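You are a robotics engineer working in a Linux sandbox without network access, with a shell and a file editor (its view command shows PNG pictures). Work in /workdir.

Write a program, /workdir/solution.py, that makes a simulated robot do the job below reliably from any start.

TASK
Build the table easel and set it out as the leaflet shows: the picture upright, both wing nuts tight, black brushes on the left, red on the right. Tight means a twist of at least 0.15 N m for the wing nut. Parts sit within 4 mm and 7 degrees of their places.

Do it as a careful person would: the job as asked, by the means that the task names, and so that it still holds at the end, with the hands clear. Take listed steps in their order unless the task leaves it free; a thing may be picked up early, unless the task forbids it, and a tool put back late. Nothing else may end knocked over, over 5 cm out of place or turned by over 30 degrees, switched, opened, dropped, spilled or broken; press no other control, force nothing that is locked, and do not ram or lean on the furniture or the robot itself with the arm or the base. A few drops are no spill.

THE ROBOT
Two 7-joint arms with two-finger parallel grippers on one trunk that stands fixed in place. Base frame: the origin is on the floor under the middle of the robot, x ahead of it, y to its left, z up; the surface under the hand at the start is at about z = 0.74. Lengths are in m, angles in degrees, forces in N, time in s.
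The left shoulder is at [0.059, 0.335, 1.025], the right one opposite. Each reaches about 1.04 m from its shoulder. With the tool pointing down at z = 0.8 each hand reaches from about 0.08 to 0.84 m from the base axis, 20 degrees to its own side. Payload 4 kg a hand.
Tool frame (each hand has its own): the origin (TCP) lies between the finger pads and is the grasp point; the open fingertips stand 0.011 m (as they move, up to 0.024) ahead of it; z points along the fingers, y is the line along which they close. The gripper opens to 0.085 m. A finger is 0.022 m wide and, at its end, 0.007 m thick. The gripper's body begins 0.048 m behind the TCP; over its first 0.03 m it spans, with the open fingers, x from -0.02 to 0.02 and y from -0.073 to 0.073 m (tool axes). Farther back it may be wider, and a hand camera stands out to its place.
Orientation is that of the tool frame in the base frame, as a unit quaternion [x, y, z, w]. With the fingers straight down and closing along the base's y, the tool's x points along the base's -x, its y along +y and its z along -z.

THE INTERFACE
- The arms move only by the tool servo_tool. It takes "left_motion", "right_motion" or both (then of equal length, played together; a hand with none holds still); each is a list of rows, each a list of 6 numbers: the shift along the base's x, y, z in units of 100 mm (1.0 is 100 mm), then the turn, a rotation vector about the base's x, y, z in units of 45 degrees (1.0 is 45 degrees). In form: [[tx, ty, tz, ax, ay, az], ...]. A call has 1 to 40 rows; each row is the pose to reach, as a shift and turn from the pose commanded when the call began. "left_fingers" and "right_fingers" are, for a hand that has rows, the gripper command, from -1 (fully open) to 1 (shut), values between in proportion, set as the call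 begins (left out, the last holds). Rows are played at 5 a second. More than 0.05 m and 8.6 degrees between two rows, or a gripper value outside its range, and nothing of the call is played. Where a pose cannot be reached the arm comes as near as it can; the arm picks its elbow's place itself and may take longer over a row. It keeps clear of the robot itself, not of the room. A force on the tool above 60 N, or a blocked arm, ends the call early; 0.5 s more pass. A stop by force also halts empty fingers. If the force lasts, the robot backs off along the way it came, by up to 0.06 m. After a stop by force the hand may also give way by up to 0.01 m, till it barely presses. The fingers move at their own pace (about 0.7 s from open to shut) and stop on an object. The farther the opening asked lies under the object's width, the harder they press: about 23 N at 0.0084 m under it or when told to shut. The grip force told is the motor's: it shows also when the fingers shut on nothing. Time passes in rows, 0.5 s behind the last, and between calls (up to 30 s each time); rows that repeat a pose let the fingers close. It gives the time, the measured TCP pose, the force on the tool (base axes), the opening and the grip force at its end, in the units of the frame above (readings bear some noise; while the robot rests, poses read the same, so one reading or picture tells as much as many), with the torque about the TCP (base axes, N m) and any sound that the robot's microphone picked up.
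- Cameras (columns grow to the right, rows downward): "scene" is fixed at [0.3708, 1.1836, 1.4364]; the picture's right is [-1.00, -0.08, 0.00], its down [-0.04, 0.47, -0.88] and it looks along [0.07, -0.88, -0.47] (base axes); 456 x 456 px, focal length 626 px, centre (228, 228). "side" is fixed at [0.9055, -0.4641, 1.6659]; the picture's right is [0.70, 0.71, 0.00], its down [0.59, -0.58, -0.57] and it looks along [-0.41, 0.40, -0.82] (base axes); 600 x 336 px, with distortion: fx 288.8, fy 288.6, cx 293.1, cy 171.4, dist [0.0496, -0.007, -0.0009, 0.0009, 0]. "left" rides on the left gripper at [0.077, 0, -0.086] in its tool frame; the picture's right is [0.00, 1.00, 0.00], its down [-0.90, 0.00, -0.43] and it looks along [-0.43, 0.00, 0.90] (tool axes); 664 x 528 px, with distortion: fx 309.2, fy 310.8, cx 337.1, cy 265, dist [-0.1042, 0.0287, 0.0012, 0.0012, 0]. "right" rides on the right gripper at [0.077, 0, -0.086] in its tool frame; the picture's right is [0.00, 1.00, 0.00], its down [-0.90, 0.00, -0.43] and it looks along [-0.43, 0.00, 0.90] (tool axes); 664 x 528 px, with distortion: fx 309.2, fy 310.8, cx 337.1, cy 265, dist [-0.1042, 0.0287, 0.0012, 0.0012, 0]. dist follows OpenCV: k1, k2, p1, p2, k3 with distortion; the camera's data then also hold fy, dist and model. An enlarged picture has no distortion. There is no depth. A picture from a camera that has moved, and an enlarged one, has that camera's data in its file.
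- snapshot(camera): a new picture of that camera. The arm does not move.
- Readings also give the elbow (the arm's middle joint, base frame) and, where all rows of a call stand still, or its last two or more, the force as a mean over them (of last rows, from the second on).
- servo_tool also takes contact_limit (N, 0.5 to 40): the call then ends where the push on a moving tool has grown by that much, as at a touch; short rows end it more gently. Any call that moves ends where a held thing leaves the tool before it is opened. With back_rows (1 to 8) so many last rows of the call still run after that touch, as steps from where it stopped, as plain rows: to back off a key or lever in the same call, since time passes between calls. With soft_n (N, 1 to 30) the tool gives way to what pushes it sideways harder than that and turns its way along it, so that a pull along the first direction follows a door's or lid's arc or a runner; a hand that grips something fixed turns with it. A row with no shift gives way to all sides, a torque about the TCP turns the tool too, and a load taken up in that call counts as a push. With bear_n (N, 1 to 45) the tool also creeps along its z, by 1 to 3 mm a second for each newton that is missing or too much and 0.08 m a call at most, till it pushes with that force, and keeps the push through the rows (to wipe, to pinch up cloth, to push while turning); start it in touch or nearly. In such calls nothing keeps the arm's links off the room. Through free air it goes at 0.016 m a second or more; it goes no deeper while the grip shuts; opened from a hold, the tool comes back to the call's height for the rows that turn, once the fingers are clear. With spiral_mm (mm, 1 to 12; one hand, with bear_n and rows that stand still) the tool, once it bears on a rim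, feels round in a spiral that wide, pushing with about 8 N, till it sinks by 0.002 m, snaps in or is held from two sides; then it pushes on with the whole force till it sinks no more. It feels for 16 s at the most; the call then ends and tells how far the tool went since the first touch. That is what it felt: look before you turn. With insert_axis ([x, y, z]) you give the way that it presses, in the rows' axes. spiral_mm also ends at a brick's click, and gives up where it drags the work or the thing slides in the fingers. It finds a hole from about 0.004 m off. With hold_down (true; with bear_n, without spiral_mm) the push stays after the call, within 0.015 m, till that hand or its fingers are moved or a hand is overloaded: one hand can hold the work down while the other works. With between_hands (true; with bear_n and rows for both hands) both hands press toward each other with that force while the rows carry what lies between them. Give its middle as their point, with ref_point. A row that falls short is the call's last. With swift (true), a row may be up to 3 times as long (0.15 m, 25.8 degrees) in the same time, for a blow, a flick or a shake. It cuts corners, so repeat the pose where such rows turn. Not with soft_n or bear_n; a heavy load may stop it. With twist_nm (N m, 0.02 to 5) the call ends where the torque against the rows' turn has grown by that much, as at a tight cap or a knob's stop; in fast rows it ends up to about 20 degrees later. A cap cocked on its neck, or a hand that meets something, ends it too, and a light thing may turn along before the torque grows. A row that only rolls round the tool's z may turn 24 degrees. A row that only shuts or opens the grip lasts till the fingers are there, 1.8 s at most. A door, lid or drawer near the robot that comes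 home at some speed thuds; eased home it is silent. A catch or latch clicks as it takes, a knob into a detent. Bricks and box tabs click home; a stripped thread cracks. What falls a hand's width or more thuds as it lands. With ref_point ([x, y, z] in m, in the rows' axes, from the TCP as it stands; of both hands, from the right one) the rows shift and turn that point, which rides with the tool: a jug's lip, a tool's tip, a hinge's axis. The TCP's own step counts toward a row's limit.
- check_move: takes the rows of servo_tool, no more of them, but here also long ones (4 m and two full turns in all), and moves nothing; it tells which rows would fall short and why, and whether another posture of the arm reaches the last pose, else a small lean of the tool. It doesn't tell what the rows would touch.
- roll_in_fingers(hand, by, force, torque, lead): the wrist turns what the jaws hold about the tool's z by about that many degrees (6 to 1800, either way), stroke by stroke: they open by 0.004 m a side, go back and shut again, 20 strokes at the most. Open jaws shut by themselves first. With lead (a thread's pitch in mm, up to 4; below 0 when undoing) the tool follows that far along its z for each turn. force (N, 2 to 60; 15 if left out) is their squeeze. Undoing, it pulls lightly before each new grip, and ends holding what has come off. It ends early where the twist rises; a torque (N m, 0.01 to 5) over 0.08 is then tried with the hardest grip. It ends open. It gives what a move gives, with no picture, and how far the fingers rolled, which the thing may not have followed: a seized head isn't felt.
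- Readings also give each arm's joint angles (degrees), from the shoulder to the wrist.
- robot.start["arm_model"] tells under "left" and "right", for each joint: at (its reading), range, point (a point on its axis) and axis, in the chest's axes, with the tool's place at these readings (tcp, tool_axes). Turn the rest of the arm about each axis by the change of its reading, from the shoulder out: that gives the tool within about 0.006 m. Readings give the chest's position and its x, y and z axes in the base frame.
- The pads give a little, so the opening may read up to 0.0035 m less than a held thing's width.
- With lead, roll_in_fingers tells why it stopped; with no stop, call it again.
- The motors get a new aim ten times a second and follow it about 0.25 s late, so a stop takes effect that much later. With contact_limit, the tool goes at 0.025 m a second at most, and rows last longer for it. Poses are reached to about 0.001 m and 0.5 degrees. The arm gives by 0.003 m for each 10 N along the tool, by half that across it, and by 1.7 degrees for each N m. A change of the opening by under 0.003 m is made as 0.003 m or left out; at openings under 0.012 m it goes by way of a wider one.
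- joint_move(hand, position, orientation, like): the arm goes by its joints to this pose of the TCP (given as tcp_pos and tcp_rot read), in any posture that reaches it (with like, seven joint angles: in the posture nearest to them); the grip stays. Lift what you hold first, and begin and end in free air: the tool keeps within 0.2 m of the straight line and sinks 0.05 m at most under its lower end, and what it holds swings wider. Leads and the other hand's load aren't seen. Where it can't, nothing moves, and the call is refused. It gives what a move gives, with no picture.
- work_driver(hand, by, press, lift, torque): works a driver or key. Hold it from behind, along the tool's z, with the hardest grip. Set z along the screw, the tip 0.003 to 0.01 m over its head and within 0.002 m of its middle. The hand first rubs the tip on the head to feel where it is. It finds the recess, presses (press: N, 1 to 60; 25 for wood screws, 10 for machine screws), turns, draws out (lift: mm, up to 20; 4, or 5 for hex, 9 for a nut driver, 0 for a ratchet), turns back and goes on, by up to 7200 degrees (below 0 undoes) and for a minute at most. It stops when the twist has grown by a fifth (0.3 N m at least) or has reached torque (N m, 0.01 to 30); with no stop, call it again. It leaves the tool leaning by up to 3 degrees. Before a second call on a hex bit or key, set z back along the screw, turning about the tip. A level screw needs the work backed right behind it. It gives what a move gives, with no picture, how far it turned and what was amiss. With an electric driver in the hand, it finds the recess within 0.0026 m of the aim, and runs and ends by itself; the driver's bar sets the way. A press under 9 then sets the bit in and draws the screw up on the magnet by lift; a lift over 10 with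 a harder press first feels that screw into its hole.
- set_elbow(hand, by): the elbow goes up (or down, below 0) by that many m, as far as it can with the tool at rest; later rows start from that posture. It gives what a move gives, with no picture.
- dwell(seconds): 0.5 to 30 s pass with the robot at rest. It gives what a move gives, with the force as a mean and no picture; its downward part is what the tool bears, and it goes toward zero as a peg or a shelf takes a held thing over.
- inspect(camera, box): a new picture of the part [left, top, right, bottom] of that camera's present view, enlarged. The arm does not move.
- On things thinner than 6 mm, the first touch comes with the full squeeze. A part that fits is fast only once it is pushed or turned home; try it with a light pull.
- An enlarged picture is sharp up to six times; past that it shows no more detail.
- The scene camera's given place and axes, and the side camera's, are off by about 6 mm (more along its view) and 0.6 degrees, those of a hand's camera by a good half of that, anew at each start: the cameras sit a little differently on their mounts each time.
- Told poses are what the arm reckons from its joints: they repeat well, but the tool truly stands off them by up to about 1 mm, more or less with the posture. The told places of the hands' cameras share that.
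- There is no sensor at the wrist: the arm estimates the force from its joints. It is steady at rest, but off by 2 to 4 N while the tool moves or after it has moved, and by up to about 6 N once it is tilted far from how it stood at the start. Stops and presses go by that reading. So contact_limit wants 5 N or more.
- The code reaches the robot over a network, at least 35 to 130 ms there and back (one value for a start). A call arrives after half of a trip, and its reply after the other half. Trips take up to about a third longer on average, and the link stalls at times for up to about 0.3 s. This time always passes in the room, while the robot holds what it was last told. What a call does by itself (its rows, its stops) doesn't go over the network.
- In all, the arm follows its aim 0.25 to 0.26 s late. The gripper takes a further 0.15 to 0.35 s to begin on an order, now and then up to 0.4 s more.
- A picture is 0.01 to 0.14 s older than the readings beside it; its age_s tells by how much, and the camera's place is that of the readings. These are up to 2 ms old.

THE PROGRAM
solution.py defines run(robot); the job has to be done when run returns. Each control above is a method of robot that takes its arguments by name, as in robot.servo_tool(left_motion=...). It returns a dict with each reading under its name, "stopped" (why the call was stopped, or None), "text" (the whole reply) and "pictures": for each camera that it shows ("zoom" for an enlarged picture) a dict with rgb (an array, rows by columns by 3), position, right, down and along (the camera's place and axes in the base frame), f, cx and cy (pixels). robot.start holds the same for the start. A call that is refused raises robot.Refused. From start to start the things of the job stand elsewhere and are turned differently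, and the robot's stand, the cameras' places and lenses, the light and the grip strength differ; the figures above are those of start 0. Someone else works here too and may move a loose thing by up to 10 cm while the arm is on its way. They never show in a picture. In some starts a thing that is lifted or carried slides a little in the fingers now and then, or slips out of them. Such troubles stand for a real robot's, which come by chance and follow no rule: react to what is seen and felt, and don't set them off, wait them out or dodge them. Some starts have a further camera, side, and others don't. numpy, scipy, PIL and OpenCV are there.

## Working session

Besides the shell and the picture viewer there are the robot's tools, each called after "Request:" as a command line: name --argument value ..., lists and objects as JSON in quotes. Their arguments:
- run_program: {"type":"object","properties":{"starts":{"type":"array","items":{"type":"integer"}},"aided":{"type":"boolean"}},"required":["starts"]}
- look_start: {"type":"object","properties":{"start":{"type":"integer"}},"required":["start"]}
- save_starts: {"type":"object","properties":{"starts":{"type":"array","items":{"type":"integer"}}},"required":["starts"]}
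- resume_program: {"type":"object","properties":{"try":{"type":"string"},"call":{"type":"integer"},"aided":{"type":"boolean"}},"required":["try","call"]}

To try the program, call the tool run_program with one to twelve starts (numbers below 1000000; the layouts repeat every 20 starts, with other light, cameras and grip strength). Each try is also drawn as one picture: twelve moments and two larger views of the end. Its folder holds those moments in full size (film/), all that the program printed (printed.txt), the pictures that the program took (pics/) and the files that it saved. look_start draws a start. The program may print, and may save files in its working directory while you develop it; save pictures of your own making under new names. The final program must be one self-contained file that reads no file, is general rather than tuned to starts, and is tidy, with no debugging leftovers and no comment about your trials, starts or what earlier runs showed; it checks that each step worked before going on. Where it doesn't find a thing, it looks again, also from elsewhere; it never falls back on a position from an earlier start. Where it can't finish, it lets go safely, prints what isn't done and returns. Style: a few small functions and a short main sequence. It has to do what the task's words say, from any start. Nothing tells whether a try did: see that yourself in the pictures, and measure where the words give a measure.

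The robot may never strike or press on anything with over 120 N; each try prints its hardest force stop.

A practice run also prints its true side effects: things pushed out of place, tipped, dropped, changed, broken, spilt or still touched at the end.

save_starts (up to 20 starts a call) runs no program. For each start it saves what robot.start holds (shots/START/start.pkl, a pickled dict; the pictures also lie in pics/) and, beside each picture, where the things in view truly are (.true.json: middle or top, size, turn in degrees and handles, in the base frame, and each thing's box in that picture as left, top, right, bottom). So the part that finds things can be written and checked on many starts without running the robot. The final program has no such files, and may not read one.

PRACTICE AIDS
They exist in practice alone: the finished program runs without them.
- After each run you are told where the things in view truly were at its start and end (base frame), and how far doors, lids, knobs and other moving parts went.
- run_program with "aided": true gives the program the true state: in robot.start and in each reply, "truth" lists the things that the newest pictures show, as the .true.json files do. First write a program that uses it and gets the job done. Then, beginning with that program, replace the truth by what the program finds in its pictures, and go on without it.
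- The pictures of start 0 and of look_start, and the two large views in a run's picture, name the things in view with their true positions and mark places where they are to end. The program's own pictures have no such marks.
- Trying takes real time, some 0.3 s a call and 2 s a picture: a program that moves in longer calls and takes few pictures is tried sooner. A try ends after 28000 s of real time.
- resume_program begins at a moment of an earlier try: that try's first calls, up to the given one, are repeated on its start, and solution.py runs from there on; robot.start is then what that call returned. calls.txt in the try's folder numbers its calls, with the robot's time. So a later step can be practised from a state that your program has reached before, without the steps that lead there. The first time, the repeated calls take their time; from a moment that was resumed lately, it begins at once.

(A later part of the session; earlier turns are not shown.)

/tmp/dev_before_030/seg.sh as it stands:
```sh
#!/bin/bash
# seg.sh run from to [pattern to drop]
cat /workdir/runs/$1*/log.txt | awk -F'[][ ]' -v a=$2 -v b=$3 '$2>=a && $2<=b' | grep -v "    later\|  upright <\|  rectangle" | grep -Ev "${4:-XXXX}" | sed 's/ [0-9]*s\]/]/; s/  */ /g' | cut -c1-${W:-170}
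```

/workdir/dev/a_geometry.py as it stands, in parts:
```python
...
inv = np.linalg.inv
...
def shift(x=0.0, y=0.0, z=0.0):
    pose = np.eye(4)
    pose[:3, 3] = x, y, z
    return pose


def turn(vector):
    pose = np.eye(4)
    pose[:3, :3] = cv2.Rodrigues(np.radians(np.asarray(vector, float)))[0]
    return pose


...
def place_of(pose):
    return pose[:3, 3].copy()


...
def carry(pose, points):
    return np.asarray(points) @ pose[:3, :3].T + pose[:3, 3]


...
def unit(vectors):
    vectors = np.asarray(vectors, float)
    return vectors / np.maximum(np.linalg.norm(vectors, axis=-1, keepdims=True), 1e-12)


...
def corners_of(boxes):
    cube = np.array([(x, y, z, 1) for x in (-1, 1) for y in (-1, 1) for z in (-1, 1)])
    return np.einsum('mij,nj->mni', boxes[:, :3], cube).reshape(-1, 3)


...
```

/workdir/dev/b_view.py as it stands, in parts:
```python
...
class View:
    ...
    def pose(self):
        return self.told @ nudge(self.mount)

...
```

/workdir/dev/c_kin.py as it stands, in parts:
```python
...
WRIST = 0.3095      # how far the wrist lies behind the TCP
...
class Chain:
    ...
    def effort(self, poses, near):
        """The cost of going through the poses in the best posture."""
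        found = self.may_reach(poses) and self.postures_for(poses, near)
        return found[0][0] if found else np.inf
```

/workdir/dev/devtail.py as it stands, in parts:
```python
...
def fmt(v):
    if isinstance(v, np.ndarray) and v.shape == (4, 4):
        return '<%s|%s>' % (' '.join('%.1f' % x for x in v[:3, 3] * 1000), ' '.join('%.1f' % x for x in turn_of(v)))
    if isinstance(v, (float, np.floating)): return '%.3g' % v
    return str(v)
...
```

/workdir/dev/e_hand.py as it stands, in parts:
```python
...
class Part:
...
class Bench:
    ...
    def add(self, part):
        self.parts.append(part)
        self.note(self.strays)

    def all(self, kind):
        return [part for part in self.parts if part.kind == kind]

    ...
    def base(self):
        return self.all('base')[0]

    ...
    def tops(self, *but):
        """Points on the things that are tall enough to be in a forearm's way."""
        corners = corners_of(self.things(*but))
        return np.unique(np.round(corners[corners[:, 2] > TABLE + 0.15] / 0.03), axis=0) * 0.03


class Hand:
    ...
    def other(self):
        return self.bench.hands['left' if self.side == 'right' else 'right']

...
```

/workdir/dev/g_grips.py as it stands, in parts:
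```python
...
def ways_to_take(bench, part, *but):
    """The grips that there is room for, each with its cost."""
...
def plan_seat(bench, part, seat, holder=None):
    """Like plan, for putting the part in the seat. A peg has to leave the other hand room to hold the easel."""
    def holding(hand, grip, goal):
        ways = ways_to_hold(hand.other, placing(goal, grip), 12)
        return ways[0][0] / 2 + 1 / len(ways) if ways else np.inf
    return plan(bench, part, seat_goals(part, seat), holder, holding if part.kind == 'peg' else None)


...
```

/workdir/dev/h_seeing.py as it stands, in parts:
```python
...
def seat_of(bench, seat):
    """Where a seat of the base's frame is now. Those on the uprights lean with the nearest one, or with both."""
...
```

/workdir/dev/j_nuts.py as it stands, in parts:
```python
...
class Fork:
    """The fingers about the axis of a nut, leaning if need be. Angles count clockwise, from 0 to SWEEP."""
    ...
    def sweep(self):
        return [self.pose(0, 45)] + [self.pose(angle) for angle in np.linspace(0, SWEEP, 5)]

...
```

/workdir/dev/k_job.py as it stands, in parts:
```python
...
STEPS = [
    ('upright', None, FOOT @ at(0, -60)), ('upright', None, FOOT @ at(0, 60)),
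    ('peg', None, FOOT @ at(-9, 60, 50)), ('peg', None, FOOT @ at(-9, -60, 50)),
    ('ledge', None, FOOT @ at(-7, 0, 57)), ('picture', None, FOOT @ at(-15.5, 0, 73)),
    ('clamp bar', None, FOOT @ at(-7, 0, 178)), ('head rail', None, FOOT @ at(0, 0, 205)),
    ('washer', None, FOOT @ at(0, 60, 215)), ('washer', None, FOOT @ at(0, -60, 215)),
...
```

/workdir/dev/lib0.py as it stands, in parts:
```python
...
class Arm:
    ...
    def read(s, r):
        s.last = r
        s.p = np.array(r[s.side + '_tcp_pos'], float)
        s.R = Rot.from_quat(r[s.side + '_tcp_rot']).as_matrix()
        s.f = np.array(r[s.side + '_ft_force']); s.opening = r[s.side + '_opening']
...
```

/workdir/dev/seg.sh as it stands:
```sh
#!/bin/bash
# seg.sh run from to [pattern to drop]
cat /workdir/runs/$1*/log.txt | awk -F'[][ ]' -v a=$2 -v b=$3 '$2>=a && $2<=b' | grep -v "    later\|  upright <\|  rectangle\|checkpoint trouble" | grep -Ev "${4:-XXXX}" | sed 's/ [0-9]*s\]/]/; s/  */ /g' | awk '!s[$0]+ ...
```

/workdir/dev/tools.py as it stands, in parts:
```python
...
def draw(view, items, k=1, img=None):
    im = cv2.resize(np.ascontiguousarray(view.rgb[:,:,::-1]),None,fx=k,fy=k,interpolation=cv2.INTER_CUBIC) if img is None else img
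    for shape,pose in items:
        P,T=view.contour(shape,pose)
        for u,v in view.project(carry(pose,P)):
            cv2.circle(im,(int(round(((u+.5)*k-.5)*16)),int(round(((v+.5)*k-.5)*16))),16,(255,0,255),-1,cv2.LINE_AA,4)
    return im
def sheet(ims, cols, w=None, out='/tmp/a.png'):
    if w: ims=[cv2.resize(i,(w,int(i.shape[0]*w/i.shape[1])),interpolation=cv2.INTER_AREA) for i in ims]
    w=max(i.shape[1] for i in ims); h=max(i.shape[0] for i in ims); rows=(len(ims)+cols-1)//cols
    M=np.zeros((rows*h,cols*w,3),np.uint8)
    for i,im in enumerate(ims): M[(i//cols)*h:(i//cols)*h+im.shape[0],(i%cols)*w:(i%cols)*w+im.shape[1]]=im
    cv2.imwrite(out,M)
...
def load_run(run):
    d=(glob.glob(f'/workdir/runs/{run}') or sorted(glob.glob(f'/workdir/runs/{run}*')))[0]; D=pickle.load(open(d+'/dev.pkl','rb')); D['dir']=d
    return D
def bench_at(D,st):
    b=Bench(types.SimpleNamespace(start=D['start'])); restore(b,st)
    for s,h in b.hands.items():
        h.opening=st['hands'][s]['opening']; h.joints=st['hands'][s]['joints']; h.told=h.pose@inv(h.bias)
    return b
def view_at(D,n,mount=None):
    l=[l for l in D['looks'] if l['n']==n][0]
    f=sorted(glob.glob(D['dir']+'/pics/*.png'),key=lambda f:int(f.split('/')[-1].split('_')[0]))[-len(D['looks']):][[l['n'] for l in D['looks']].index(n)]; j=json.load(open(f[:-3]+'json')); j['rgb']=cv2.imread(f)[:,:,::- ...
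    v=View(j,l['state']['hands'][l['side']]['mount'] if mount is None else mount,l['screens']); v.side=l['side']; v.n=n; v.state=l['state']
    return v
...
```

View /tmp/a.png

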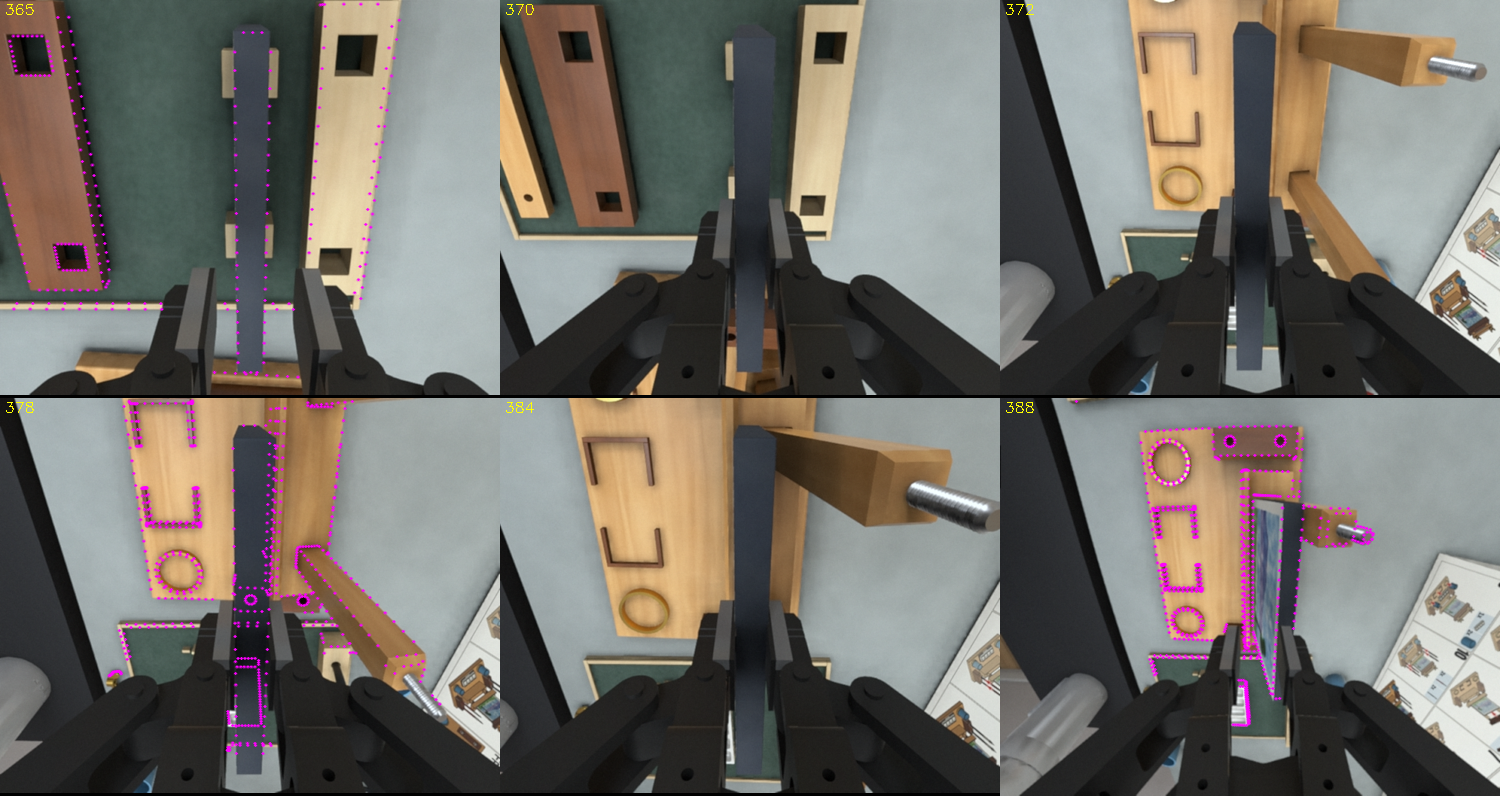

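```bash
cd /workdir && dev/seg.sh 035_start62 425 460 | head -40; echo ...; dev/seg.sh 035_start62 520 580 "creep|group" | tail -30
```

```text
[426] held clamp bar <-1.0 -0.1 -0.8|-0.0 0.4 0.0> 0.871
[427] group base 7 inf <0.5 0.3 -0.3|0.1 -0.1 -0.3> 0.655
[427] group base 7 inf <0.1 0.2 -0.1|0.0 -0.0 -0.0> 0.652
[427] group base 7 0.085 <0.1 -0.1 -0.1|0.0 -0.0 0.1> 0.725
[429] lined <-0.0 -0.2 -0.1|0.1 -0.2 -0.3>
[431] peck 0
[432] creep 0.176 None [0.3 1.6 1.8]
[432] feed 16.2 <0.2 -0.1 16.3|-0.1 0.3 0.1>
[433] held clamp bar <-0.9 -0.1 -0.8|-0.1 0.4 0.1> 0.903
[434] creep 1.36 None [ 2.3 -0.1 4.1]
[434] feed 5.36 <0.5 0.1 5.6|-0.2 0.1 0.1>
[435] held clamp bar <-0.9 -0.1 -0.8|-0.1 0.5 0.2> 0.871
[436] * servo_tool stopped in row 13 (left hand): TOUCH
[436] creep 4.27 stop [0.5 1.6 4.3]
[437] creep 4.11 None [1.4 1.9 7.7]
[437] feed 1.11 <-0.3 0.3 1.8|-0.5 -0.2 0.2>
[440] group base 8 inf <-0.5 -0.1 -0.2|-0.1 0.1 0.0> 0.586
[440] group base 8 inf <-0.1 -0.1 -0.1|-0.0 0.0 -0.0> 0.599
[440] seated clamp bar <0.6 -0.8 -0.6|0.4 1.6 0.3> 0.88
[440] === checkpoint done clamp bar
[440] plan head rail 2.09 2 left <-0.0 72.0 25.6|98.9 98.9 -44.0> <0.0 0.0 0.0|0.0 0.0 0.0>
[443] group head rail 1 inf <-0.5 -0.4 0.2|-0.0 -0.0 0.1> 1
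[445] creep -0.177 None [0.5 3.4 2.2]
[446] gripped 24 24 [0.7 3.4 2.5]
[448] held head rail <-0.3 -0.0 0.0|0.1 0.2 0.1> 1
[449] * servo_tool stopped in row 4 (left hand): the held thing left the tool; the commanded pose is now the measured one
[449] TROUBLE head rail the head rail is not where it was
[452] group head rail 1 inf <-0.2 -3.6 0.1|0.0 0.0 0.1> 0.979
[452] plan head rail 2.2 2 left <-0.0 72.0 25.6|98.9 98.9 -44.0> <0.0 0.0 0.0|0.0 0.0 0.0>
[455] group head rail 1 inf <-0.0 -0.5 -0.2|-0.0 -0.0 -0.0> 1
[457] creep -0.0689 None [-0.9 1.7 2.2]
[458] gripped 24 24 [-0.9 1.5 2.4]
[460] held head rail <-0.5 -0.0 0.1|0.0 0.1 0.0> 1
...
[536] * servo_tool stopped in row 13 (right hand): TOUCH
[537] * servo_tool stopped in row 8 (right hand): TOUCH
[538] * servo_tool stopped in row 9 (right hand): TOUCH
[538] feed 12.5 <0.0 -0.8 12.5|-0.1 0.1 -0.0>
[539] tip 1.52
[541] peck 0
[542] feed 4.67 <0.2 -0.0 4.7|-0.0 -0.0 -0.1>
[543] feed 4.67 <0.1 0.0 4.7|-0.1 0.1 -0.0>
[546] seated washer <0.0 0.3 0.1|-0.1 0.0 -0.0> 1
[546] === checkpoint done washer
[546] plan nut 3.99 1 right <0.0 -7.4 28.4|-105.4 -105.4 -36.3> <0.0 0.0 0.0|0.0 0.0 -20.0>
[546] plan nut inf 0
[552] gripped 14.4 14 [0.3 1.4 0.6]
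[554] held nut <0.1 -0.1 0.1|-0.1 0.1 0.1> 0.976
[556] held nut <0.1 -0.1 -0.0|-0.1 0.1 0.1> 0.988
[558] === checkpoint hover nut
[560] aside [-13.53 -3.75 -22.86]
[562] held nut <0.1 -0.1 0.0|-0.1 0.1 0.0> 0.976
[563] stud <-0.8 -0.0 0.0|-0.0 -0.0 -0.0> 0.97
[565] lined <-1.1 -0.6 -0.3|0.1 0.0 0.1>
[567] * servo_tool stopped in row 17 (right hand): TOUCH
[568] * servo_tool stopped in row 9 (right hand): TOUCH
[569] * servo_tool stopped in row 9 (right hand): TOUCH
[569] feed 9.06 <-0.2 -0.2 9.1|0.2 0.2 -0.4>
[570] tip 0.0576
[572] peck 0
[573] feed 5.85 <-0.6 0.0 5.8|-0.3 0.1 0.1>
[577] fork inf right 0
[577] TROUBLE nut the nut is out of reach
[577] STOPPED the nut is out of reach
```

```bash
cd /workdir && dev/seg.sh 035_start66 0 445 | grep -i "clamp" | head; dev/seg.sh 035_start66 380 460 "creep" | head -50; echo; dev/seg.sh 035_start77 360 420 | head -70
```

```text
[44] packed clamp bar <-0.4 -0.4 -0.0|-0.0 -0.0 0.0> 0.106
[389] recognise clamp bar <644.1 289.9 748.3|0.1 6.7 -4.8> [0.72 0.53] [0.41 0.4 ] -6.3
[394] recognise clamp bar <643.8 242.0 752.7|179.5 -7.6 0.9> [0.61 0.63] [0.17 0.17] -8.7
[394] recognise clamp bar <650.0 247.2 756.3|-7.7 -168.6 0.4> [0.48 0.55] [0.2 0.2] -3.45
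[404] recognise clamp bar <640.5 341.8 753.2|-177.3 -0.7 -0.8> [0.6 0.44] [0.21 0.25] -6.27
[404] recognise clamp bar <640.9 341.8 753.2|-0.1 179.3 4.2> [0.47 0.44] [0.17 0.24] -5.47
[414] recognise clamp bar <540.7 457.8 747.1|-126.4 -126.8 -1.7> [0.59 0.35] [0.78 0.3 ] -7.79
[414] recognise clamp bar <547.1 437.0 768.4|72.1 -72.1 67.6> [0.5 0.36] [0.8 0.07] 3.36
[432] recognise clamp bar <644.7 289.9 748.9|0.9 21.5 -4.8> [0.9 0.96] [0.32 0.25] -0.302
[432] plan clamp bar inf 0
[382] group base 7 inf <-0.1 -0.3 0.3|-0.1 0.2 0.1> 0.658
[382] group base 7 inf <-0.0 -0.0 0.1|-0.0 0.0 -0.0> 0.66
[382] seated picture <-1.4 -1.6 -0.1|0.1 0.9 -0.5> 0.861
[382] === checkpoint done picture
[389] recognise clamp bar <644.1 289.9 748.3|0.1 6.7 -4.8> [0.72 0.53] [0.41 0.4 ] -6.3
[394] recognise clamp bar <643.8 242.0 752.7|179.5 -7.6 0.9> [0.61 0.63] [0.17 0.17] -8.7
[394] recognise clamp bar <650.0 247.2 756.3|-7.7 -168.6 0.4> [0.48 0.55] [0.2 0.2] -3.45
[404] recognise clamp bar <640.5 341.8 753.2|-177.3 -0.7 -0.8> [0.6 0.44] [0.21 0.25] -6.27
[404] recognise clamp bar <640.9 341.8 753.2|-0.1 179.3 4.2> [0.47 0.44] [0.17 0.24] -5.47
[414] recognise clamp bar <540.7 457.8 747.1|-126.4 -126.8 -1.7> [0.59 0.35] [0.78 0.3 ] -7.79
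[414] recognise clamp bar <547.1 437.0 768.4|72.1 -72.1 67.6> [0.5 0.36] [0.8 0.07] 3.36
[432] recognise clamp bar <644.7 289.9 748.9|0.9 21.5 -4.8> [0.9 0.96] [0.32 0.25] -0.302
[432] plan clamp bar inf 0
[432] plan clamp bar 14.2 17 left <-0.0 33.1 29.2|-110.4 110.4 29.6> <692.3 288.9 743.7|0.0 9.0 0.0>
[439] group clamp bar 1 inf <0.1 -0.5 -0.1|0.0 0.0 -0.1> 0.983
[442] floor 4 [-0.07 0.06 -2.38] [ 0.9 -3.1 3.7]
[444] gripped 48.1 48 [ 0.7 -2.5 -0.2]
[445] * servo_tool stopped in row 6 (left hand): the held thing left the tool; the commanded pose is now the measured one
[445] TROUBLE clamp bar the clamp bar is not where it was
[448] group clamp bar 1 inf <-1.1 -0.5 -0.0|0.0 -0.0 2.1> 0.397

[360] held ledge <-0.3 0.0 0.4|0.0 0.1 -0.0> 0.938
[361] creep 3.07 None [0.2 1.3 5.3]
[361] feed 0.0736 <0.1 -0.4 0.6|-0.4 0.3 0.2>
[364] group base 6 inf <0.1 -0.1 -0.3|-0.1 0.0 0.1> 0.554
[364] group base 6 inf <0.0 -0.1 -0.0|-0.0 -0.0 0.0> 0.561
[364] seated ledge <-0.1 -0.6 0.2|0.0 1.7 -0.8> 0.871
[364] === checkpoint done ledge
[364] plan picture 0.496 3 left <-0.0 4.4 111.3|119.3 119.3 -15.7> <-0.1 0.0 0.9|0.0 -9.0 0.0>
[367] group picture 1 inf <-0.8 -0.4 -0.0|0.0 -0.0 0.1> 0.956
[371] creep -0.379 None [-0.5 0.8 1.6]
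[372] gripped 12 12 [-0.5 0.8 1.7]
[374] held picture <-0.5 -0.1 0.9|-0.0 -0.5 0.2> 0.879
[376] held picture <-0.5 -0.0 1.1|-0.1 -0.6 0.1> 0.934
[377] group base 6 inf <-0.1 0.3 -0.4|0.3 -0.1 -0.2> 0.471
[377] group base 6 inf <-0.0 0.4 -0.3|0.2 0.0 -0.0> 0.509
[378] === checkpoint hover picture
[380] aside [ -2.67 -45.59 -9.13]
[382] held picture <-0.6 -0.0 1.0|-0.1 -0.5 0.1> 0.945
[383] group base 6 inf <-0.1 0.0 -0.0|0.4 -0.0 0.1> 0.559
[383] group base 6 inf <-0.0 0.1 -0.1|0.1 0.0 0.0> 0.567
[383] group base 6 0.085 <-0.1 0.1 -0.1|-0.0 0.0 -0.1> 0.587
[385] lined <-0.2 0.6 0.2|-0.1 0.0 -0.3>
[386] peck 0
[387] creep 0.267 None [-0.6 0.8 0.9]
[387] feed 1.27 <0.7 0.1 1.3|0.2 -0.1 0.2>
[388] held picture <-0.2 -0.0 0.2|0.0 -0.1 0.1> 0.956
[389] creep 2.71 None [-1.3 0.6 4.4]
[389] feed -0.286 <0.0 -0.1 -0.3|0.0 0.2 -0.1>
[392] group base 7 inf <0.2 -0.7 0.1|0.2 0.1 -0.2> 0.479
[392] group base 7 inf <-0.1 0.1 -0.1|0.1 0.1 -0.1> 0.484
[392] seated picture <-0.2 0.7 -0.3|0.5 0.6 -0.5> 0.856
[392] === checkpoint done picture
[397] recognise clamp bar <925.0 293.6 744.1|-1.0 8.9 16.3> [0.92 0.95] [0.6 0.65] -0.121
[397] plan clamp bar inf 0
[397] plan push 19.2 left 0.07 <878.5 280.0 760.9|-170.7 -24.4 -37.8> <954.2 300.6 744.1|-0.3 8.9 7.3>
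[400] creep -0.216 None [-1. -0.7 0.3]
[403] TROUBLE clamp bar the clamp bar is not where it was
[406] group clamp bar 1 inf <0.6 -1.6 -0.1|-0.2 0.0 0.1> 0.906
[406] plan clamp bar inf 0
[406] plan push inf
[406] TROUBLE clamp bar the clamp bar is not where it was
[409] group clamp bar 1 inf <0.3 -1.7 -0.2|-0.1 0.1 0.0> 0.906
[409] plan clamp bar inf 0
[409] plan push inf
[409] TROUBLE clamp bar the clamp bar is not where it was
[412] group clamp bar 1 inf <0.5 -1.7 -0.1|-0.1 0.1 0.1> 0.933
[412] plan clamp bar inf 0
[412] plan push inf
[412] TROUBLE clamp bar the clamp bar is not where it was
[415] group clamp bar 1 inf <0.5 -1.7 -0.1|-0.1 0.0 -0.0> 0.861
[415] plan clamp bar inf 0
[415] plan push inf
[415] TROUBLE clamp bar the clamp bar is not where it was
[418] group clamp bar 1 inf <0.7 -1.7 -0.1|-0.1 0.0 0.1> 0.911
[418] plan clamp bar inf 0
[418] plan push inf
[418] TROUBLE clamp bar the clamp bar is not where it was
```

```bash
cd /workdir && dev/seg.sh 035_start66 445 480 "creep" | head -30; echo; dev/seg.sh 035_start76 128 345 "creep|group base|feed|lined|aside|recognise|peck 0" | head -90
```

```text
[445] * servo_tool stopped in row 6 (left hand): the held thing left the tool; the commanded pose is now the measured one
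[445] TROUBLE clamp bar the clamp bar is not where it was
[448] group clamp bar 1 inf <-1.1 -0.5 -0.0|0.0 -0.0 2.1> 0.397
[466] recognise clamp bar <639.2 288.5 748.9|-0.2 21.6 1.2> [0.93 1. ] [0.27 0.29] -0.296
[466] plan clamp bar inf 0
[466] plan push inf
[466] TROUBLE clamp bar the clamp bar is not where it was
[469] group clamp bar 1 inf <-0.2 0.1 0.2|-0.0 0.2 -0.0> 0.995
[469] plan clamp bar inf 0
[469] plan push inf
[469] TROUBLE clamp bar the clamp bar is not where it was
[472] group clamp bar 1 inf <0.1 0.0 0.2|-0.0 0.1 -0.0> 0.995
[472] plan clamp bar inf 0
[472] plan push inf
[472] TROUBLE clamp bar the clamp bar is not where it was
[475] group clamp bar 1 inf <0.1 0.0 0.2|-0.0 0.1 0.0> 0.995
[475] plan clamp bar inf 0
[475] plan push inf
[475] TROUBLE clamp bar the clamp bar is not where it was
[478] group clamp bar 1 inf <-0.1 0.1 0.3|-0.0 0.1 0.0> 0.989
[478] plan clamp bar inf 0
[478] plan push inf
[478] TROUBLE clamp bar the clamp bar is not where it was

[129] === checkpoint survey
[129] plan upright 2.15 6 left <-5.8 0.0 157.5|0.0 155.0 0.0> <0.0 0.0 0.0|0.0 0.0 0.0>
[129] plan upright 2.07 4 left <-5.8 0.0 157.5|0.0 155.0 0.0> <0.0 0.0 0.0|0.0 0.0 0.0>
[133] group upright 1 inf <0.4 -0.6 0.1|-0.0 0.1 0.2> 0.923
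[136] gripped 17.9 18 [-0.9 1.2 0.4]
[138] held upright <0.2 -0.0 0.8|0.1 -0.3 -0.0> 0.971
[140] * joint_move heard: thud / stopped (left hand): the held thing left the tool; the commanded pose is now the measured one
[140] TROUBLE upright the upright is not where it was
[159] plan upright 2.19 6 left <-5.8 0.0 157.5|0.0 155.0 0.0> <0.0 0.0 0.0|0.0 0.0 0.0>
[159] plan upright 7.33 2 right <0.0 -22.0 130.1|-90.7 -90.7 -52.4> <0.0 0.0 0.0|0.0 0.0 0.0>
[163] group upright 1 inf <0.1 -0.6 0.1|-0.0 0.1 0.1> 0.923
[166] gripped 17.9 18 [-2. 0.8 0.2]
[168] held upright <0.2 -0.0 0.9|-0.0 -0.3 0.0> 0.971
[170] held upright <-0.4 -0.0 0.4|0.0 0.2 -0.0> 0.971
[172] === checkpoint hover upright
[176] held upright <-0.6 -0.0 0.3|0.0 0.4 0.0> 0.971
[184] held upright <-0.4 0.0 0.3|0.1 0.2 -0.0> 0.929
[186] held upright <-0.4 -0.0 0.4|0.1 0.1 -0.0> 0.923
[190] seated upright <0.1 -0.1 -0.7|-0.0 0.6 -0.3> 0.878
[190] === checkpoint done upright
[190] plan upright inf 0
[190] plan upright 6.41 31 left <-0.0 -22.0 94.9|-46.7 46.7 80.9> <634.4 417.9 749.0|69.3 69.3 -69.3>
[199] group upright 1 inf <-0.3 2.4 0.7|-0.0 0.0 0.1> 0.923
[202] gripped 17.9 18 [-1.3 1.8 0.5]
[204] held upright <-0.2 -0.0 0.6|0.0 -0.0 0.0> 0.732
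[206] held upright <-0.2 0.0 0.7|-0.0 0.1 -0.0> 0.789
[210] === checkpoint set down upright
[210] plan upright 4.78 26 left <-22.2 -0.0 177.6|-142.8 0.0 -109.6> <0.0 0.0 0.0|0.0 0.0 0.0>
[213] group upright 1 inf <0.7 0.2 0.0|-0.0 -0.0 0.5> 0.198
[213] TROUBLE upright the upright is not where it was
[216] group upright 1 inf <1.2 0.3 0.0|-0.0 0.0 1.4> 0.234
[249] plan upright inf 0
[249] plan upright 4.84 12 left <0.0 -16.6 154.8|-81.0 -81.0 -60.9> <619.4 282.9 749.0|69.3 69.3 -69.3>
[252] group upright 1 inf <1.3 -7.8 -0.2|0.2 -0.0 0.2> 0.966
[257] gripped 17.9 18 [-1.1 0.5 -0.8]
[259] held upright <-0.7 -0.0 1.0|-0.0 -1.3 -0.1> 0.857
[261] held upright <-0.5 0.0 1.8|-0.0 -0.6 -0.1> 0.899
[265] === checkpoint set down upright
[265] plan upright 4.71 26 left <-22.2 -0.0 177.6|-142.8 0.0 -109.6> <0.0 0.0 0.0|0.0 0.0 0.0>
[268] group upright 1 inf <0.9 -0.5 -0.2|-0.1 -0.0 0.5> 0.198
[268] TROUBLE upright the upright is not where it was
[271] group upright 1 inf <-0.5 -0.6 -0.1|-0.0 0.0 -0.3> 0.25
[284] plan upright inf 0
[284] plan upright 7.92 101 left <22.6 0.0 98.3|-0.0 -75.5 -0.0> <521.4 49.9 749.0|69.3 69.3 69.3>
[293] group upright 1 inf <0.4 -0.6 0.5|0.0 -0.0 0.1> 0.946
[298] gripped 17.9 18 [0.5 0.8 0.2]
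[300] held upright <0.1 -0.1 -0.5|-0.0 -0.6 0.0> 0.925
[302] held upright <-0.3 -0.1 0.1|-0.0 0.2 0.1> 0.849
[306] === checkpoint set down upright
[306] plan upright inf 0
[306] plan upright 5.65 26 left <-0.0 22.2 97.4|58.1 58.1 -75.7> <619.4 41.9 749.0|-69.3 69.3 69.3>
[314] group upright 1 inf <-0.0 -0.7 0.0|0.0 0.0 0.5> 0.169
[314] TROUBLE upright the upright is not where it was
[317] group upright 1 inf <-0.0 -0.1 -0.0|0.0 0.0 -0.4> 0.0946
[335] plan upright inf 0
[335] plan upright 5.66 26 left <-0.0 23.0 99.0|58.4 58.4 -75.6> <619.4 41.9 749.0|-69.3 69.3 69.3>
[343] group upright 1 inf <-0.2 -0.0 1.4|0.0 -0.0 -0.1> 0.925
```

View /workdir/runs/035_start76/film.png

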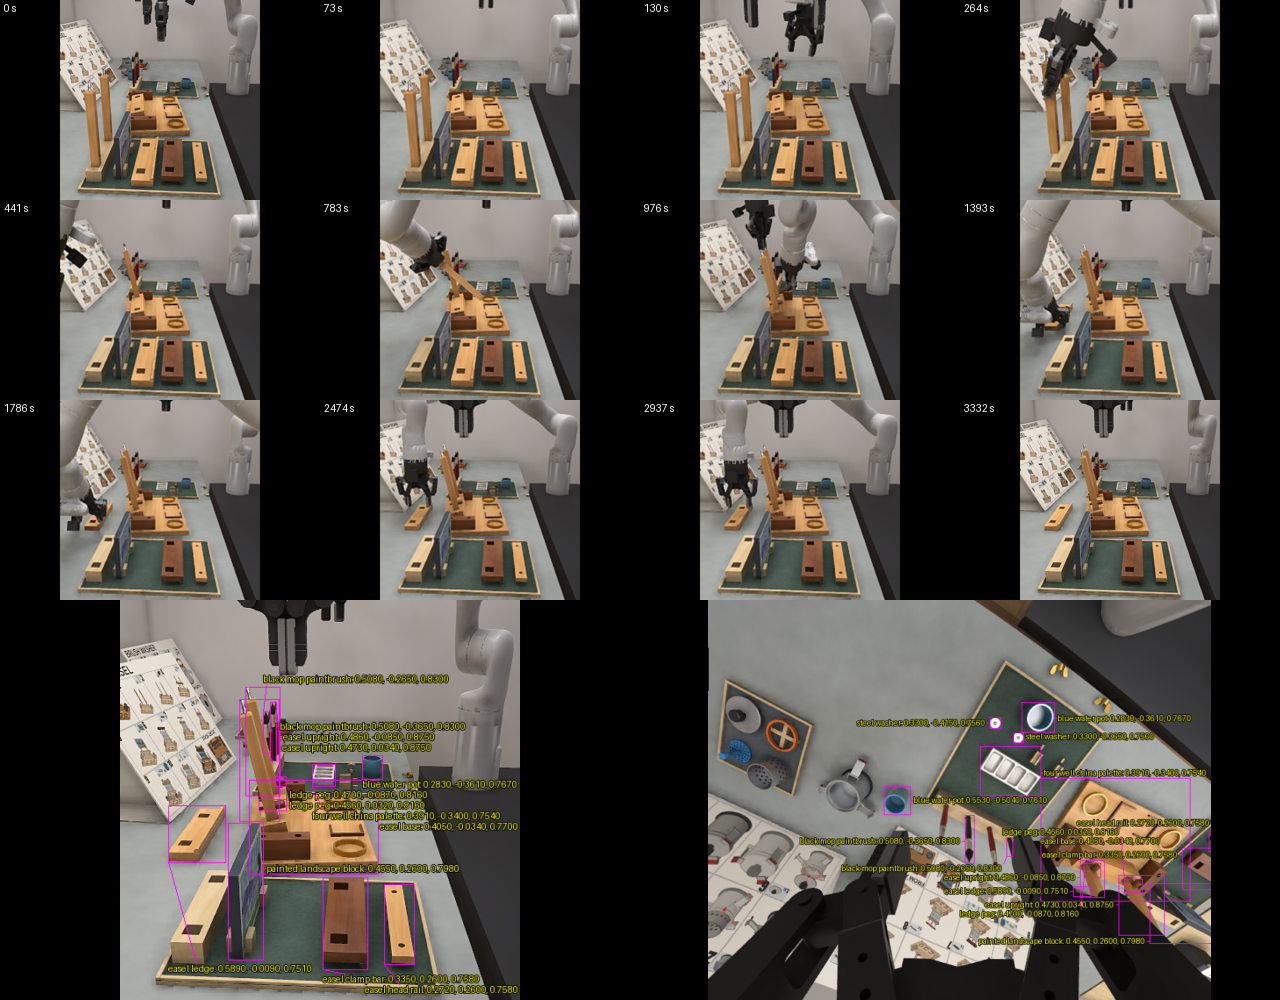

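```bash
cd /workdir && cat > /tmp/d1.py <<'E'
exec(open('/workdir/dev/tools.py').read())
D=load_run('035_start76')
for n in sorted(D['states']):
    if n<600:
        st=D['states'][n]; c=st['clutter']; print(n,len(c),[tuple((b[:3,3][:2]*1000).round().astype(int))+(int(b[2,2]*1000),) for b in c if b[1,3]>0 and b[0,3]<.7][:12])
for run,n in (('035_start66',466),('035_start77',392),('035_start62',577)):
    D=load_run(run); st=D['states'][max(k for k in D['states'] if k<=n)]; c=st['clutter']
    print(run,len(c),[tuple((b[:3,3][:2]*1000).round().astype(int))+(int(b[2,2]*1000),) for b in c if b[1,3]>-0.1][:40])
E
python3 /tmp/d1.py | sed 's/np.int64//g; s/(\([-0-9]*\))/\1/g' | cut -c1-600
```

```text
129 437 [(532, 503, 90), (532, 518, 75), (532, 532, 90), (532, 548, 75), (532, 562, 75), (532, 578, 90), (548, 503, 90), (548, 518, 90), (548, 532, 90), (548, 548, 90), (548, 562, 90), (548, 578, 90)]
140 437 [(532, 503, 90), (532, 518, 75), (532, 532, 90), (532, 548, 75), (532, 562, 75), (532, 578, 90), (548, 503, 90), (548, 518, 90), (548, 532, 90), (548, 548, 90), (548, 562, 90), (548, 578, 90)]
172 437 [(532, 503, 90), (532, 518, 75), (532, 532, 90), (532, 548, 75), (532, 562, 75), (532, 578, 90), (548, 503, 90), (548, 518, 90), (548, 532, 90), (548, 548, 90), (548, 562, 90), (548, 578, 90)]
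190 437 [(532, 503, 90), (532, 518, 75), (532, 532, 90), (532, 548, 75), (532, 562, 75), (532, 578, 90), (548, 503, 90), (548, 518, 90), (548, 532, 90), (548, 548, 90), (548, 562, 90), (548, 578, 90)]
210 437 [(532, 503, 90), (532, 518, 75), (532, 532, 90), (532, 548, 75), (532, 562, 75), (532, 578, 90), (548, 503, 90), (548, 518, 90), (548, 532, 90), (548, 548, 90), (548, 562, 90), (548, 578, 90)]
213 437 [(532, 503, 90), (532, 518, 75), (532, 532, 90), (532, 548, 75), (532, 562, 75), (532, 578, 90), (548, 503, 90), (548, 518, 90), (548, 532, 90), (548, 548, 90), (548, 562, 90), (548, 578, 90)]
265 438 [(503, 218, 150), (532, 503, 90), (532, 518, 75), (532, 532, 90), (532, 548, 75), (532, 562, 75), (532, 578, 90), (548, 503, 90), (548, 518, 90), (548, 532, 90), (548, 548, 90), (548, 562, 90)]
268 438 [(503, 218, 150), (532, 503, 90), (532, 518, 75), (532, 532, 90), (532, 548, 75), (532, 562, 75), (532, 578, 90), (548, 503, 90), (548, 518, 90), (548, 532, 90), (548, 548, 90), (548, 562, 90)]
306 438 [(503, 218, 150), (532, 503, 90), (532, 518, 75), (532, 532, 90), (532, 548, 75), (532, 562, 75), (532, 578, 90), (548, 503, 90), (548, 518, 90), (548, 532, 90), (548, 548, 90), (548, 562, 90)]
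314 438 [(503, 218, 150), (532, 503, 90), (532, 518, 75), (532, 532, 90), (532, 548, 75), (532, 562, 75), (532, 578, 90), (548, 503, 90), (548, 518, 90), (548, 532, 90), (548, 548, 90), (548, 562, 90)]
351 438 [(503, 218, 150), (532, 503, 90), (532, 518, 75), (532, 532, 90), (532, 548, 75), (532, 562, 75), (532, 578, 90), (548, 503, 90), (548, 518, 90), (548, 532, 90), (548, 548, 90), (548, 562, 90)]
390 438 [(503, 218, 150), (532, 503, 90), (532, 518, 75), (532, 532, 90), (532, 548, 75), (532, 562, 75), (532, 578, 90), (548, 503, 90), (548, 518, 90), (548, 532, 90), (548, 548, 90), (548, 562, 90)]
414 438 [(503, 218, 150), (532, 503, 90), (532, 518, 75), (532, 532, 90), (532, 548, 75), (532, 562, 75), (532, 578, 90), (548, 503, 90), (548, 518, 90), (548, 532, 90), (548, 548, 90), (548, 562, 90)]
428 438 [(503, 218, 150), (532, 503, 90), (532, 518, 75), (532, 532, 90), (532, 548, 75), (532, 562, 75), (532, 578, 90), (548, 503, 90), (548, 518, 90), (548, 532, 90), (548, 548, 90), (548, 562, 90)]
481 438 [(503, 218, 150), (532, 503, 90), (532, 518, 75), (532, 532, 90), (532, 548, 75), (532, 562, 75), (532, 578, 90), (548, 503, 90), (548, 518, 90), (548, 532, 90), (548, 548, 90), (548, 562, 90)]
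495 438 [(503, 218, 150), (532, 503, 90), (532, 518, 75), (532, 532, 90), (532, 548, 75), (532, 562, 75), (532, 578, 90), (548, 503, 90), (548, 518, 90), (548, 532, 90), (548, 548, 90), (548, 562, 90)]
549 438 [(503, 218, 150), (532, 503, 90), (532, 518, 75), (532, 532, 90), (532, 548, 75), (532, 562, 75), (532, 578, 90), (548, 503, 90), (548, 518, 90), (548, 532, 90), (548, 548, 90), (548, 562, 90)]
571 438 [(503, 218, 150), (532, 503, 90), (532, 518, 75), (532, 532, 90), (532, 548, 75), (532, 562, 75), (532, 578, 90), (548, 503, 90), (548, 518, 90), (548, 532, 90), (548, 548, 90), (548, 562, 90)]
590 438 [(503, 218, 150), (532, 503, 90), (532, 518, 75), (532, 532, 90), (532, 548, 75), (532, 562, 75), (532, 578, 90), (548, 503, 90), (548, 518, 90), (548, 532, 90), (548, 548, 90), (548, 562, 90)]
035_start66 446 [(458, 278, 30), (458, 292, 30), (488, 232, 30), (503, 202, 30), (503, 232, 30), (503, 352, 30), (592, 248, 75), (638, 503, 90), (638, 518, 90), (638, 532, 90), (638, 548, 90), (638, 562, 90), (638, 592, 75), (652, 503, 90), (652, 532, 75), (652, 548, 90), (652, 578, 90), (652, 592, 75), (668, 488, 90), (668, 503, 90), (668, 592, 90), (668, 608, 75), (682, 488, 90), (682, 503, 90), (682, 592, 90), (682, 608, 90), (698, 488, 90), (698, 503, 90), (698, 518, 90), (698, 532, 90), (698, 548, 90), (698, 562, 90), (698, 578, 90), (698, 592, 90), (698, 608, 90), (712, 488, 90), (712, 5
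035_start77 468 [(728, 562, 75), (728, 578, 90), (728, 592, 90), (742, 548, 90), (742, 562, 90), (742, 578, 90), (742, 592, 90), (742, 608, 90), (742, 622, 90), (758, 548, 90), (758, 562, 75), (758, 578, 30), (758, 592, 30), (758, 638, 75), (772, 532, 30), (772, 548, 90), (772, 562, 75), (772, 638, 90), (772, 652, 90), (788, 532, 75), (788, 548, 75), (788, 562, 90), (788, 638, 90), (788, 652, 90), (802, 532, 75), (802, 548, 75), (802, 562, 90), (802, 578, 90), (802, 592, 90), (802, 608, 75), (802, 622, 90), (802, 638, 90), (802, 652, 90), (818, 532, 90), (818, 548, 75), (818, 652, 90), (832, 5
035_start62 350 [(742, 458, 75), (742, 473, 75), (742, 488, 90), (742, 503, 90), (758, 428, 30), (758, 442, 75), (758, 458, 90), (758, 473, 30), (758, 532, 90), (772, 442, 75), (772, 458, 75), (772, 532, 90), (772, 548, 75), (772, 562, 75), (788, 442, 75), (788, 458, 90), (788, 532, 90), (802, 428, 30), (802, 442, 75), (802, 458, 90), (802, 473, 90), (802, 488, 90), (802, 503, 90), (818, 442, 75), (818, 548, 75), (818, 562, 75), (832, 442, 75), (848, 428, 30), (848, 442, 75), (862, 428, 75), (862, 442, 75), (862, 458, 90), (862, 473, 90), (862, 488, 90), (862, 548, 75), (862, 562, 75), (878, 4
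```

```bash
cd /workdir && python3 dev/show.py 035_start76 3 500 all 199 206 213 252 261 268; dev/seg.sh 035_start76 140 345 | grep recognise | awk '$NF>-4' | cut -c1-140 | head -20
```

```text
[159] recognise upright <560.6 45.8 749.5|-15.7 118.8 -118.7> [0.86 1. ] [0.86 0.72] 0.481
[159] recognise upright <560.6 45.8 749.5|80.4 -61.6 80.9> [0.86 0.99] [0.85 0.72] 0.469
[229] recognise upright <499.6 432.2 750.4|-65.3 71.7 -65.0> [0.46 0.33] [0.51 0.37] 0.416
[229] recognise upright <500.2 432.2 750.6|-124.9 5.8 -123.6> [0.47 0.32] [0.51 0.37] -1.29
[234] recognise upright <619.0 437.1 748.3|-68.0 67.2 -72.2> [0.27 0.28] [0.26 0.3 ] -0.881
[234] recognise upright <619.0 437.1 748.3|123.2 0.7 129.1> [0.28 0.28] [0.26 0.3 ] -0.924
[244] recognise upright <613.7 438.2 748.0|-3.1 -90.0 3.4> [0.43 0.25] [0.26 0.19] -1.83
[244] recognise upright <379.9 437.2 748.1|125.5 4.4 125.4> [0.41 0.27] [0.25 0.18] -1.68
[249] recognise upright <629.4 424.3 749.1|72.3 -66.0 73.9> [0.8 0.83] [0.72 0.7 ] 0.0774
[249] recognise upright <629.4 424.3 749.2|-5.7 123.2 -125.6> [0.8 0.84] [0.72 0.7 ] 0.162
[284] recognise upright <618.3 282.7 747.7|-6.7 123.3 -124.4> [0.94 0.82] [0.65 0.77] -1.29
[284] recognise upright <618.3 282.7 747.7|73.5 -65.8 74.4> [0.93 0.83] [0.65 0.77] -1.28
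[335] recognise upright <520.0 24.4 747.6|-126.4 -1.4 -127.2> [0.97 0.82] [0.96 0.69] -1.43
[335] recognise upright <520.0 24.3 747.6|68.4 69.9 70.2> [0.99 0.81] [0.96 0.69] -1.44
```

View /tmp/a.png

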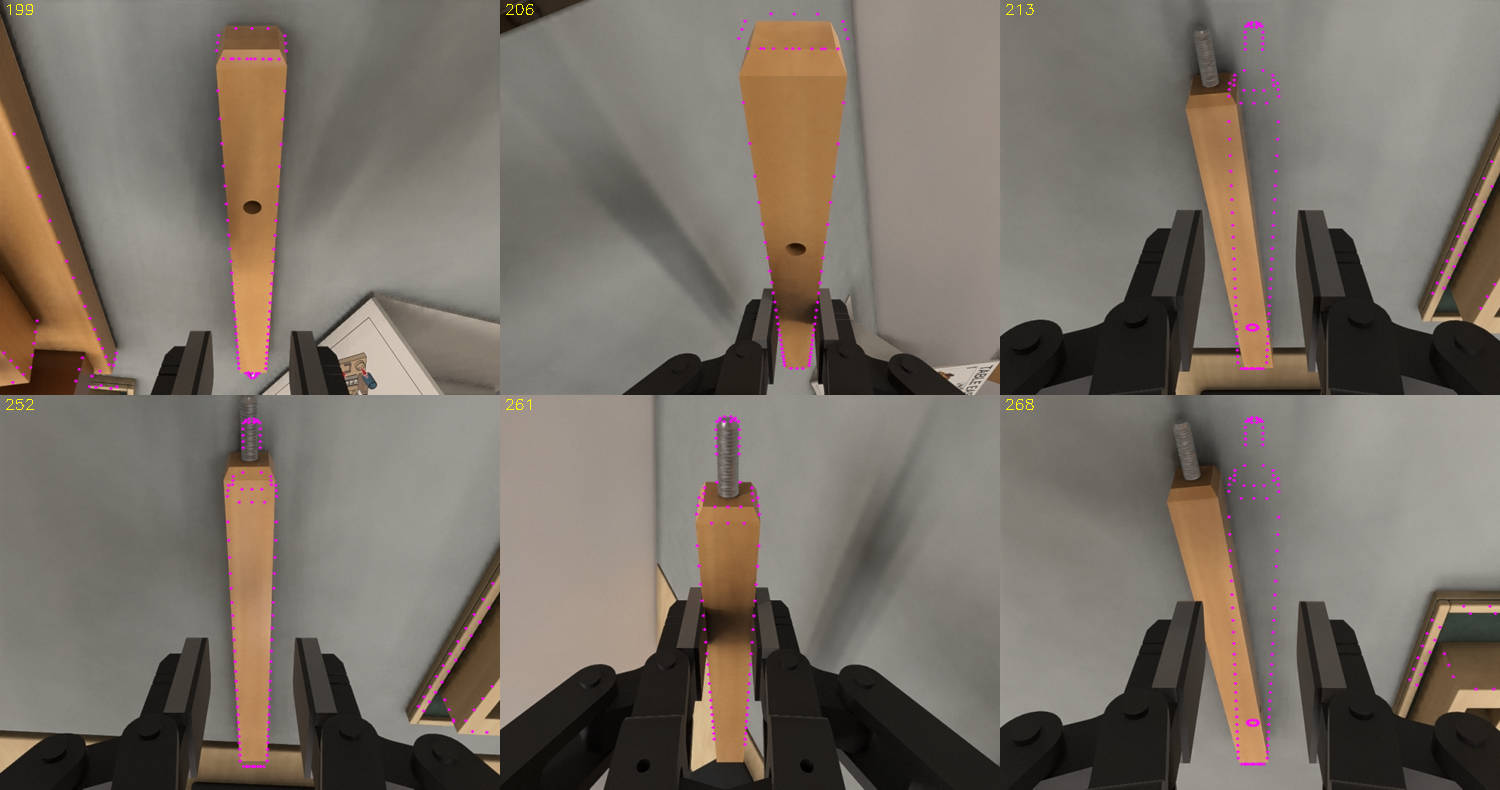

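```bash
cd /workdir && dev/seg.sh 035_start76 545 625 "creep|group base|feed|lined|aside|recognise|peck 0" | head -24; cat > /tmp/d2.py <<'E'
exec(open('/workdir/dev/tools.py').read())
D=load_run('035_start76'); b=bench_at(D,D['states'][549]); p=b.all('ledge')[0]; seat=STEPS[4][2]
for u in b.all('upright'): print(fmt(inv(b.base.pose@u.seat)@u.pose))
plan_seat(b,p,seat_of(b,seat))
b.clutter=D['states'][129]['clutter']; plan_seat(b,p,seat_of(b,seat))
b=bench_at(D,D['states'][590]); p=b.all('ledge')[0]; print(fmt(p.pose),fmt(b.base.pose)); plan_seat(b,p,seat_of(b,seat)); print(len(ways_to_take(b,p)))
D=load_run('035_start62'); b=bench_at(D,D['states'][577]); nut=[p for p in b.all('nut') if p.seat is not None][0]; print(fmt(nut.pose), len(b.tops()))
for hand in b.hands.values():
    hand.chain.avoid, hand.chain.tops = hand.other.chain.column, b.tops()
    axis = unit(np.cross(nut.pose[:3, 2], hand.chain.points[1] - place_of(nut.pose)))
    for lean in range(12, 41, 4):
        forks = [Fork(hand, nut, lean * axis, start) for start in range(0, 360, 45)]
        print(hand.side,lean,max(np.linalg.norm(carry(q,-WRIST*Z)-hand.chain.points[1]) for q in forks[0].sweep()).round(3),np.array([hand.chain.effort(f.sweep(), hand.joints) for f in forks]))
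E
python3 /tmp/d2.py
```

```text
[545] unloaded 1.52 <1.7 -2.8 230.7|171.4 -45.6 12.9>
[549] seated peg <0.2 0.3 0.1|-0.0 0.1 0.1> 0.9
[549] === checkpoint done peg
[549] plan ledge inf 0
[549] plan ledge 14.4 45 left <-0.0 88.2 24.9|105.4 105.4 -36.3> <619.4 184.9 740.0|0.0 0.0 0.0>
[559] group ledge 1 inf <0.5 0.1 -0.1|-0.0 0.1 -0.0> 0.953
[563] gripped 48.1 48 [ 0.6 0.9 -0.7]
[565] held ledge <-0.6 0.1 -0.0|-0.1 -0.0 -0.1> 0.938
[567] held ledge <-0.5 0.1 -0.0|-0.0 -0.0 -0.1> 0.975
[571] === checkpoint set down ledge
[571] plan ledge inf 0
[571] plan ledge 13.1 101 left <-0.0 88.2 24.9|105.4 105.4 -36.3> <589.4 -10.1 740.0|0.0 0.0 0.0>
[574] group ledge 1 inf <1.2 0.2 0.1|-0.0 0.0 0.2> 0.976
[579] gripped 48.1 48 [0.7 0.2 0.5]
[581] held ledge <-0.2 0.1 -0.1|-0.1 0.1 -0.2> 0.957
[586] held ledge <-0.2 0.1 -0.1|-0.1 0.1 -0.2> 0.957
[590] === checkpoint set down ledge
[590] plan ledge inf 0
[590] plan ledge 12.9 101 left <-0.0 88.2 24.9|105.4 105.4 -36.3> <589.4 -10.1 740.0|0.0 0.0 0.0>
[593] group ledge 1 inf <1.0 0.4 -0.0|-0.0 0.1 0.4> 0.971
[598] gripped 48.1 48 [ 0.2 1.1 -2. ]
[600] held ledge <-0.5 0.0 0.0|-0.1 0.0 -0.2> 0.933
[602] held ledge <-0.3 0.1 -0.1|-0.1 0.1 -0.2> 0.945
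[606] === checkpoint set down ledge
<-0.1 -0.3 0.0|0.3 1.6 0.0>
<0.0 0.0 0.0|0.4 1.4 -0.2>
[0 0s] plan ledge inf 0
[0 0s] plan ledge 4.55 1 left <0.0 90.2 22.6|94.2 -94.2 49.0> <0.0 0.0 0.0|0.0 0.0 0.0>
<589.4 -10.1 740.0|0.0 0.0 0.0> <405.2 -34.0 740.3|-0.0 0.1 6.8>
[0 0s] plan ledge inf 0
128
<712.1 -29.6 983.2|-11.5 7.5 -104.8> 99
right 12 0.805 [inf inf inf inf inf inf inf inf]
right 16 0.784 [inf inf inf inf inf inf inf inf]
right 20 0.763 [inf inf inf inf inf inf inf inf]
right 24 0.741 [inf inf inf inf inf inf inf inf]
right 28 0.718 [0.95 1.56  inf  inf  inf  inf  inf 3.98]
right 32 0.696 [0.9  1.3   inf  inf  inf  inf  inf 2.51]
right 36 0.672 [0.96 1.2   inf  inf  inf  inf  inf 1.86]
right 40 0.649 [1.03 1.15  inf  inf  inf  inf  inf 1.5 ]
left 12 0.818 [inf inf inf inf inf inf inf inf]
left 16 0.797 [inf inf inf inf inf inf inf inf]
left 20 0.775 [inf inf inf inf inf inf inf inf]
left 24 0.753 [inf inf inf inf inf inf inf inf]
left 28 0.731 [ inf 2.44 2.35  inf  inf  inf  inf  inf]
left 32 0.708 [ inf 1.19 1.1   inf  inf  inf  inf  inf]
left 36 0.685 [4.88 1.08 1.    inf  inf  inf  inf  inf]
left 40 0.662 [3.76 1.02 0.93  inf  inf  inf  inf  inf]
```

```bash
cd /workdir && grep -h "\] fork" runs/03[25]*/log.txt | awk '{print $5, $6}' | sort | uniq -c; cat > /tmp/d3.py <<'E'
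exec(open('/workdir/dev/tools.py').read())
D=load_run('035_start77'); b=bench_at(D,D['states'][392])
p=Part('clamp bar',shift(.925,.2936,.7441)@turn((-1,8.9,16.3))); b.add(p)
im=np.full((700,900,3),255,np.uint8); px=lambda q:(int(450-(q[1]-.3)*1500),int(700-(q[0]-.65)*1500))
for c in b.clutter: cv2.circle(im,px(c[:3,3]),9,(0,0,255) if c[2,2]>.06 else (0,200,255),-1); cv2.putText(im,str(int(c[2,2]*100)),(px(c[:3,3])[0]-7,px(c[:3,3])[1]+4),0,.35,(0,0,0))
for q in b.parts:
    for c in corners_of(q.boxes).reshape(-1,8,3): cv2.polylines(im,[cv2.convexHull(np.array([px(x) for x in c]))],True,(0,120,0))
v=view_at(D,[l['n'] for l in D['looks'] if l['n']<=397][-1])
sheet([im,cv2.resize(draw(v,[]),None,fx=1.3,fy=1.3)],2)
E
python3 /tmp/d3.py
```

```text
      1 left 0
      1 left 24
      1 left 4
      2 left 8
     49 right 0
      3 right 12
      2 right 16
      1 right 20
      3 right 24
      3 right 4
      2 right 8
```

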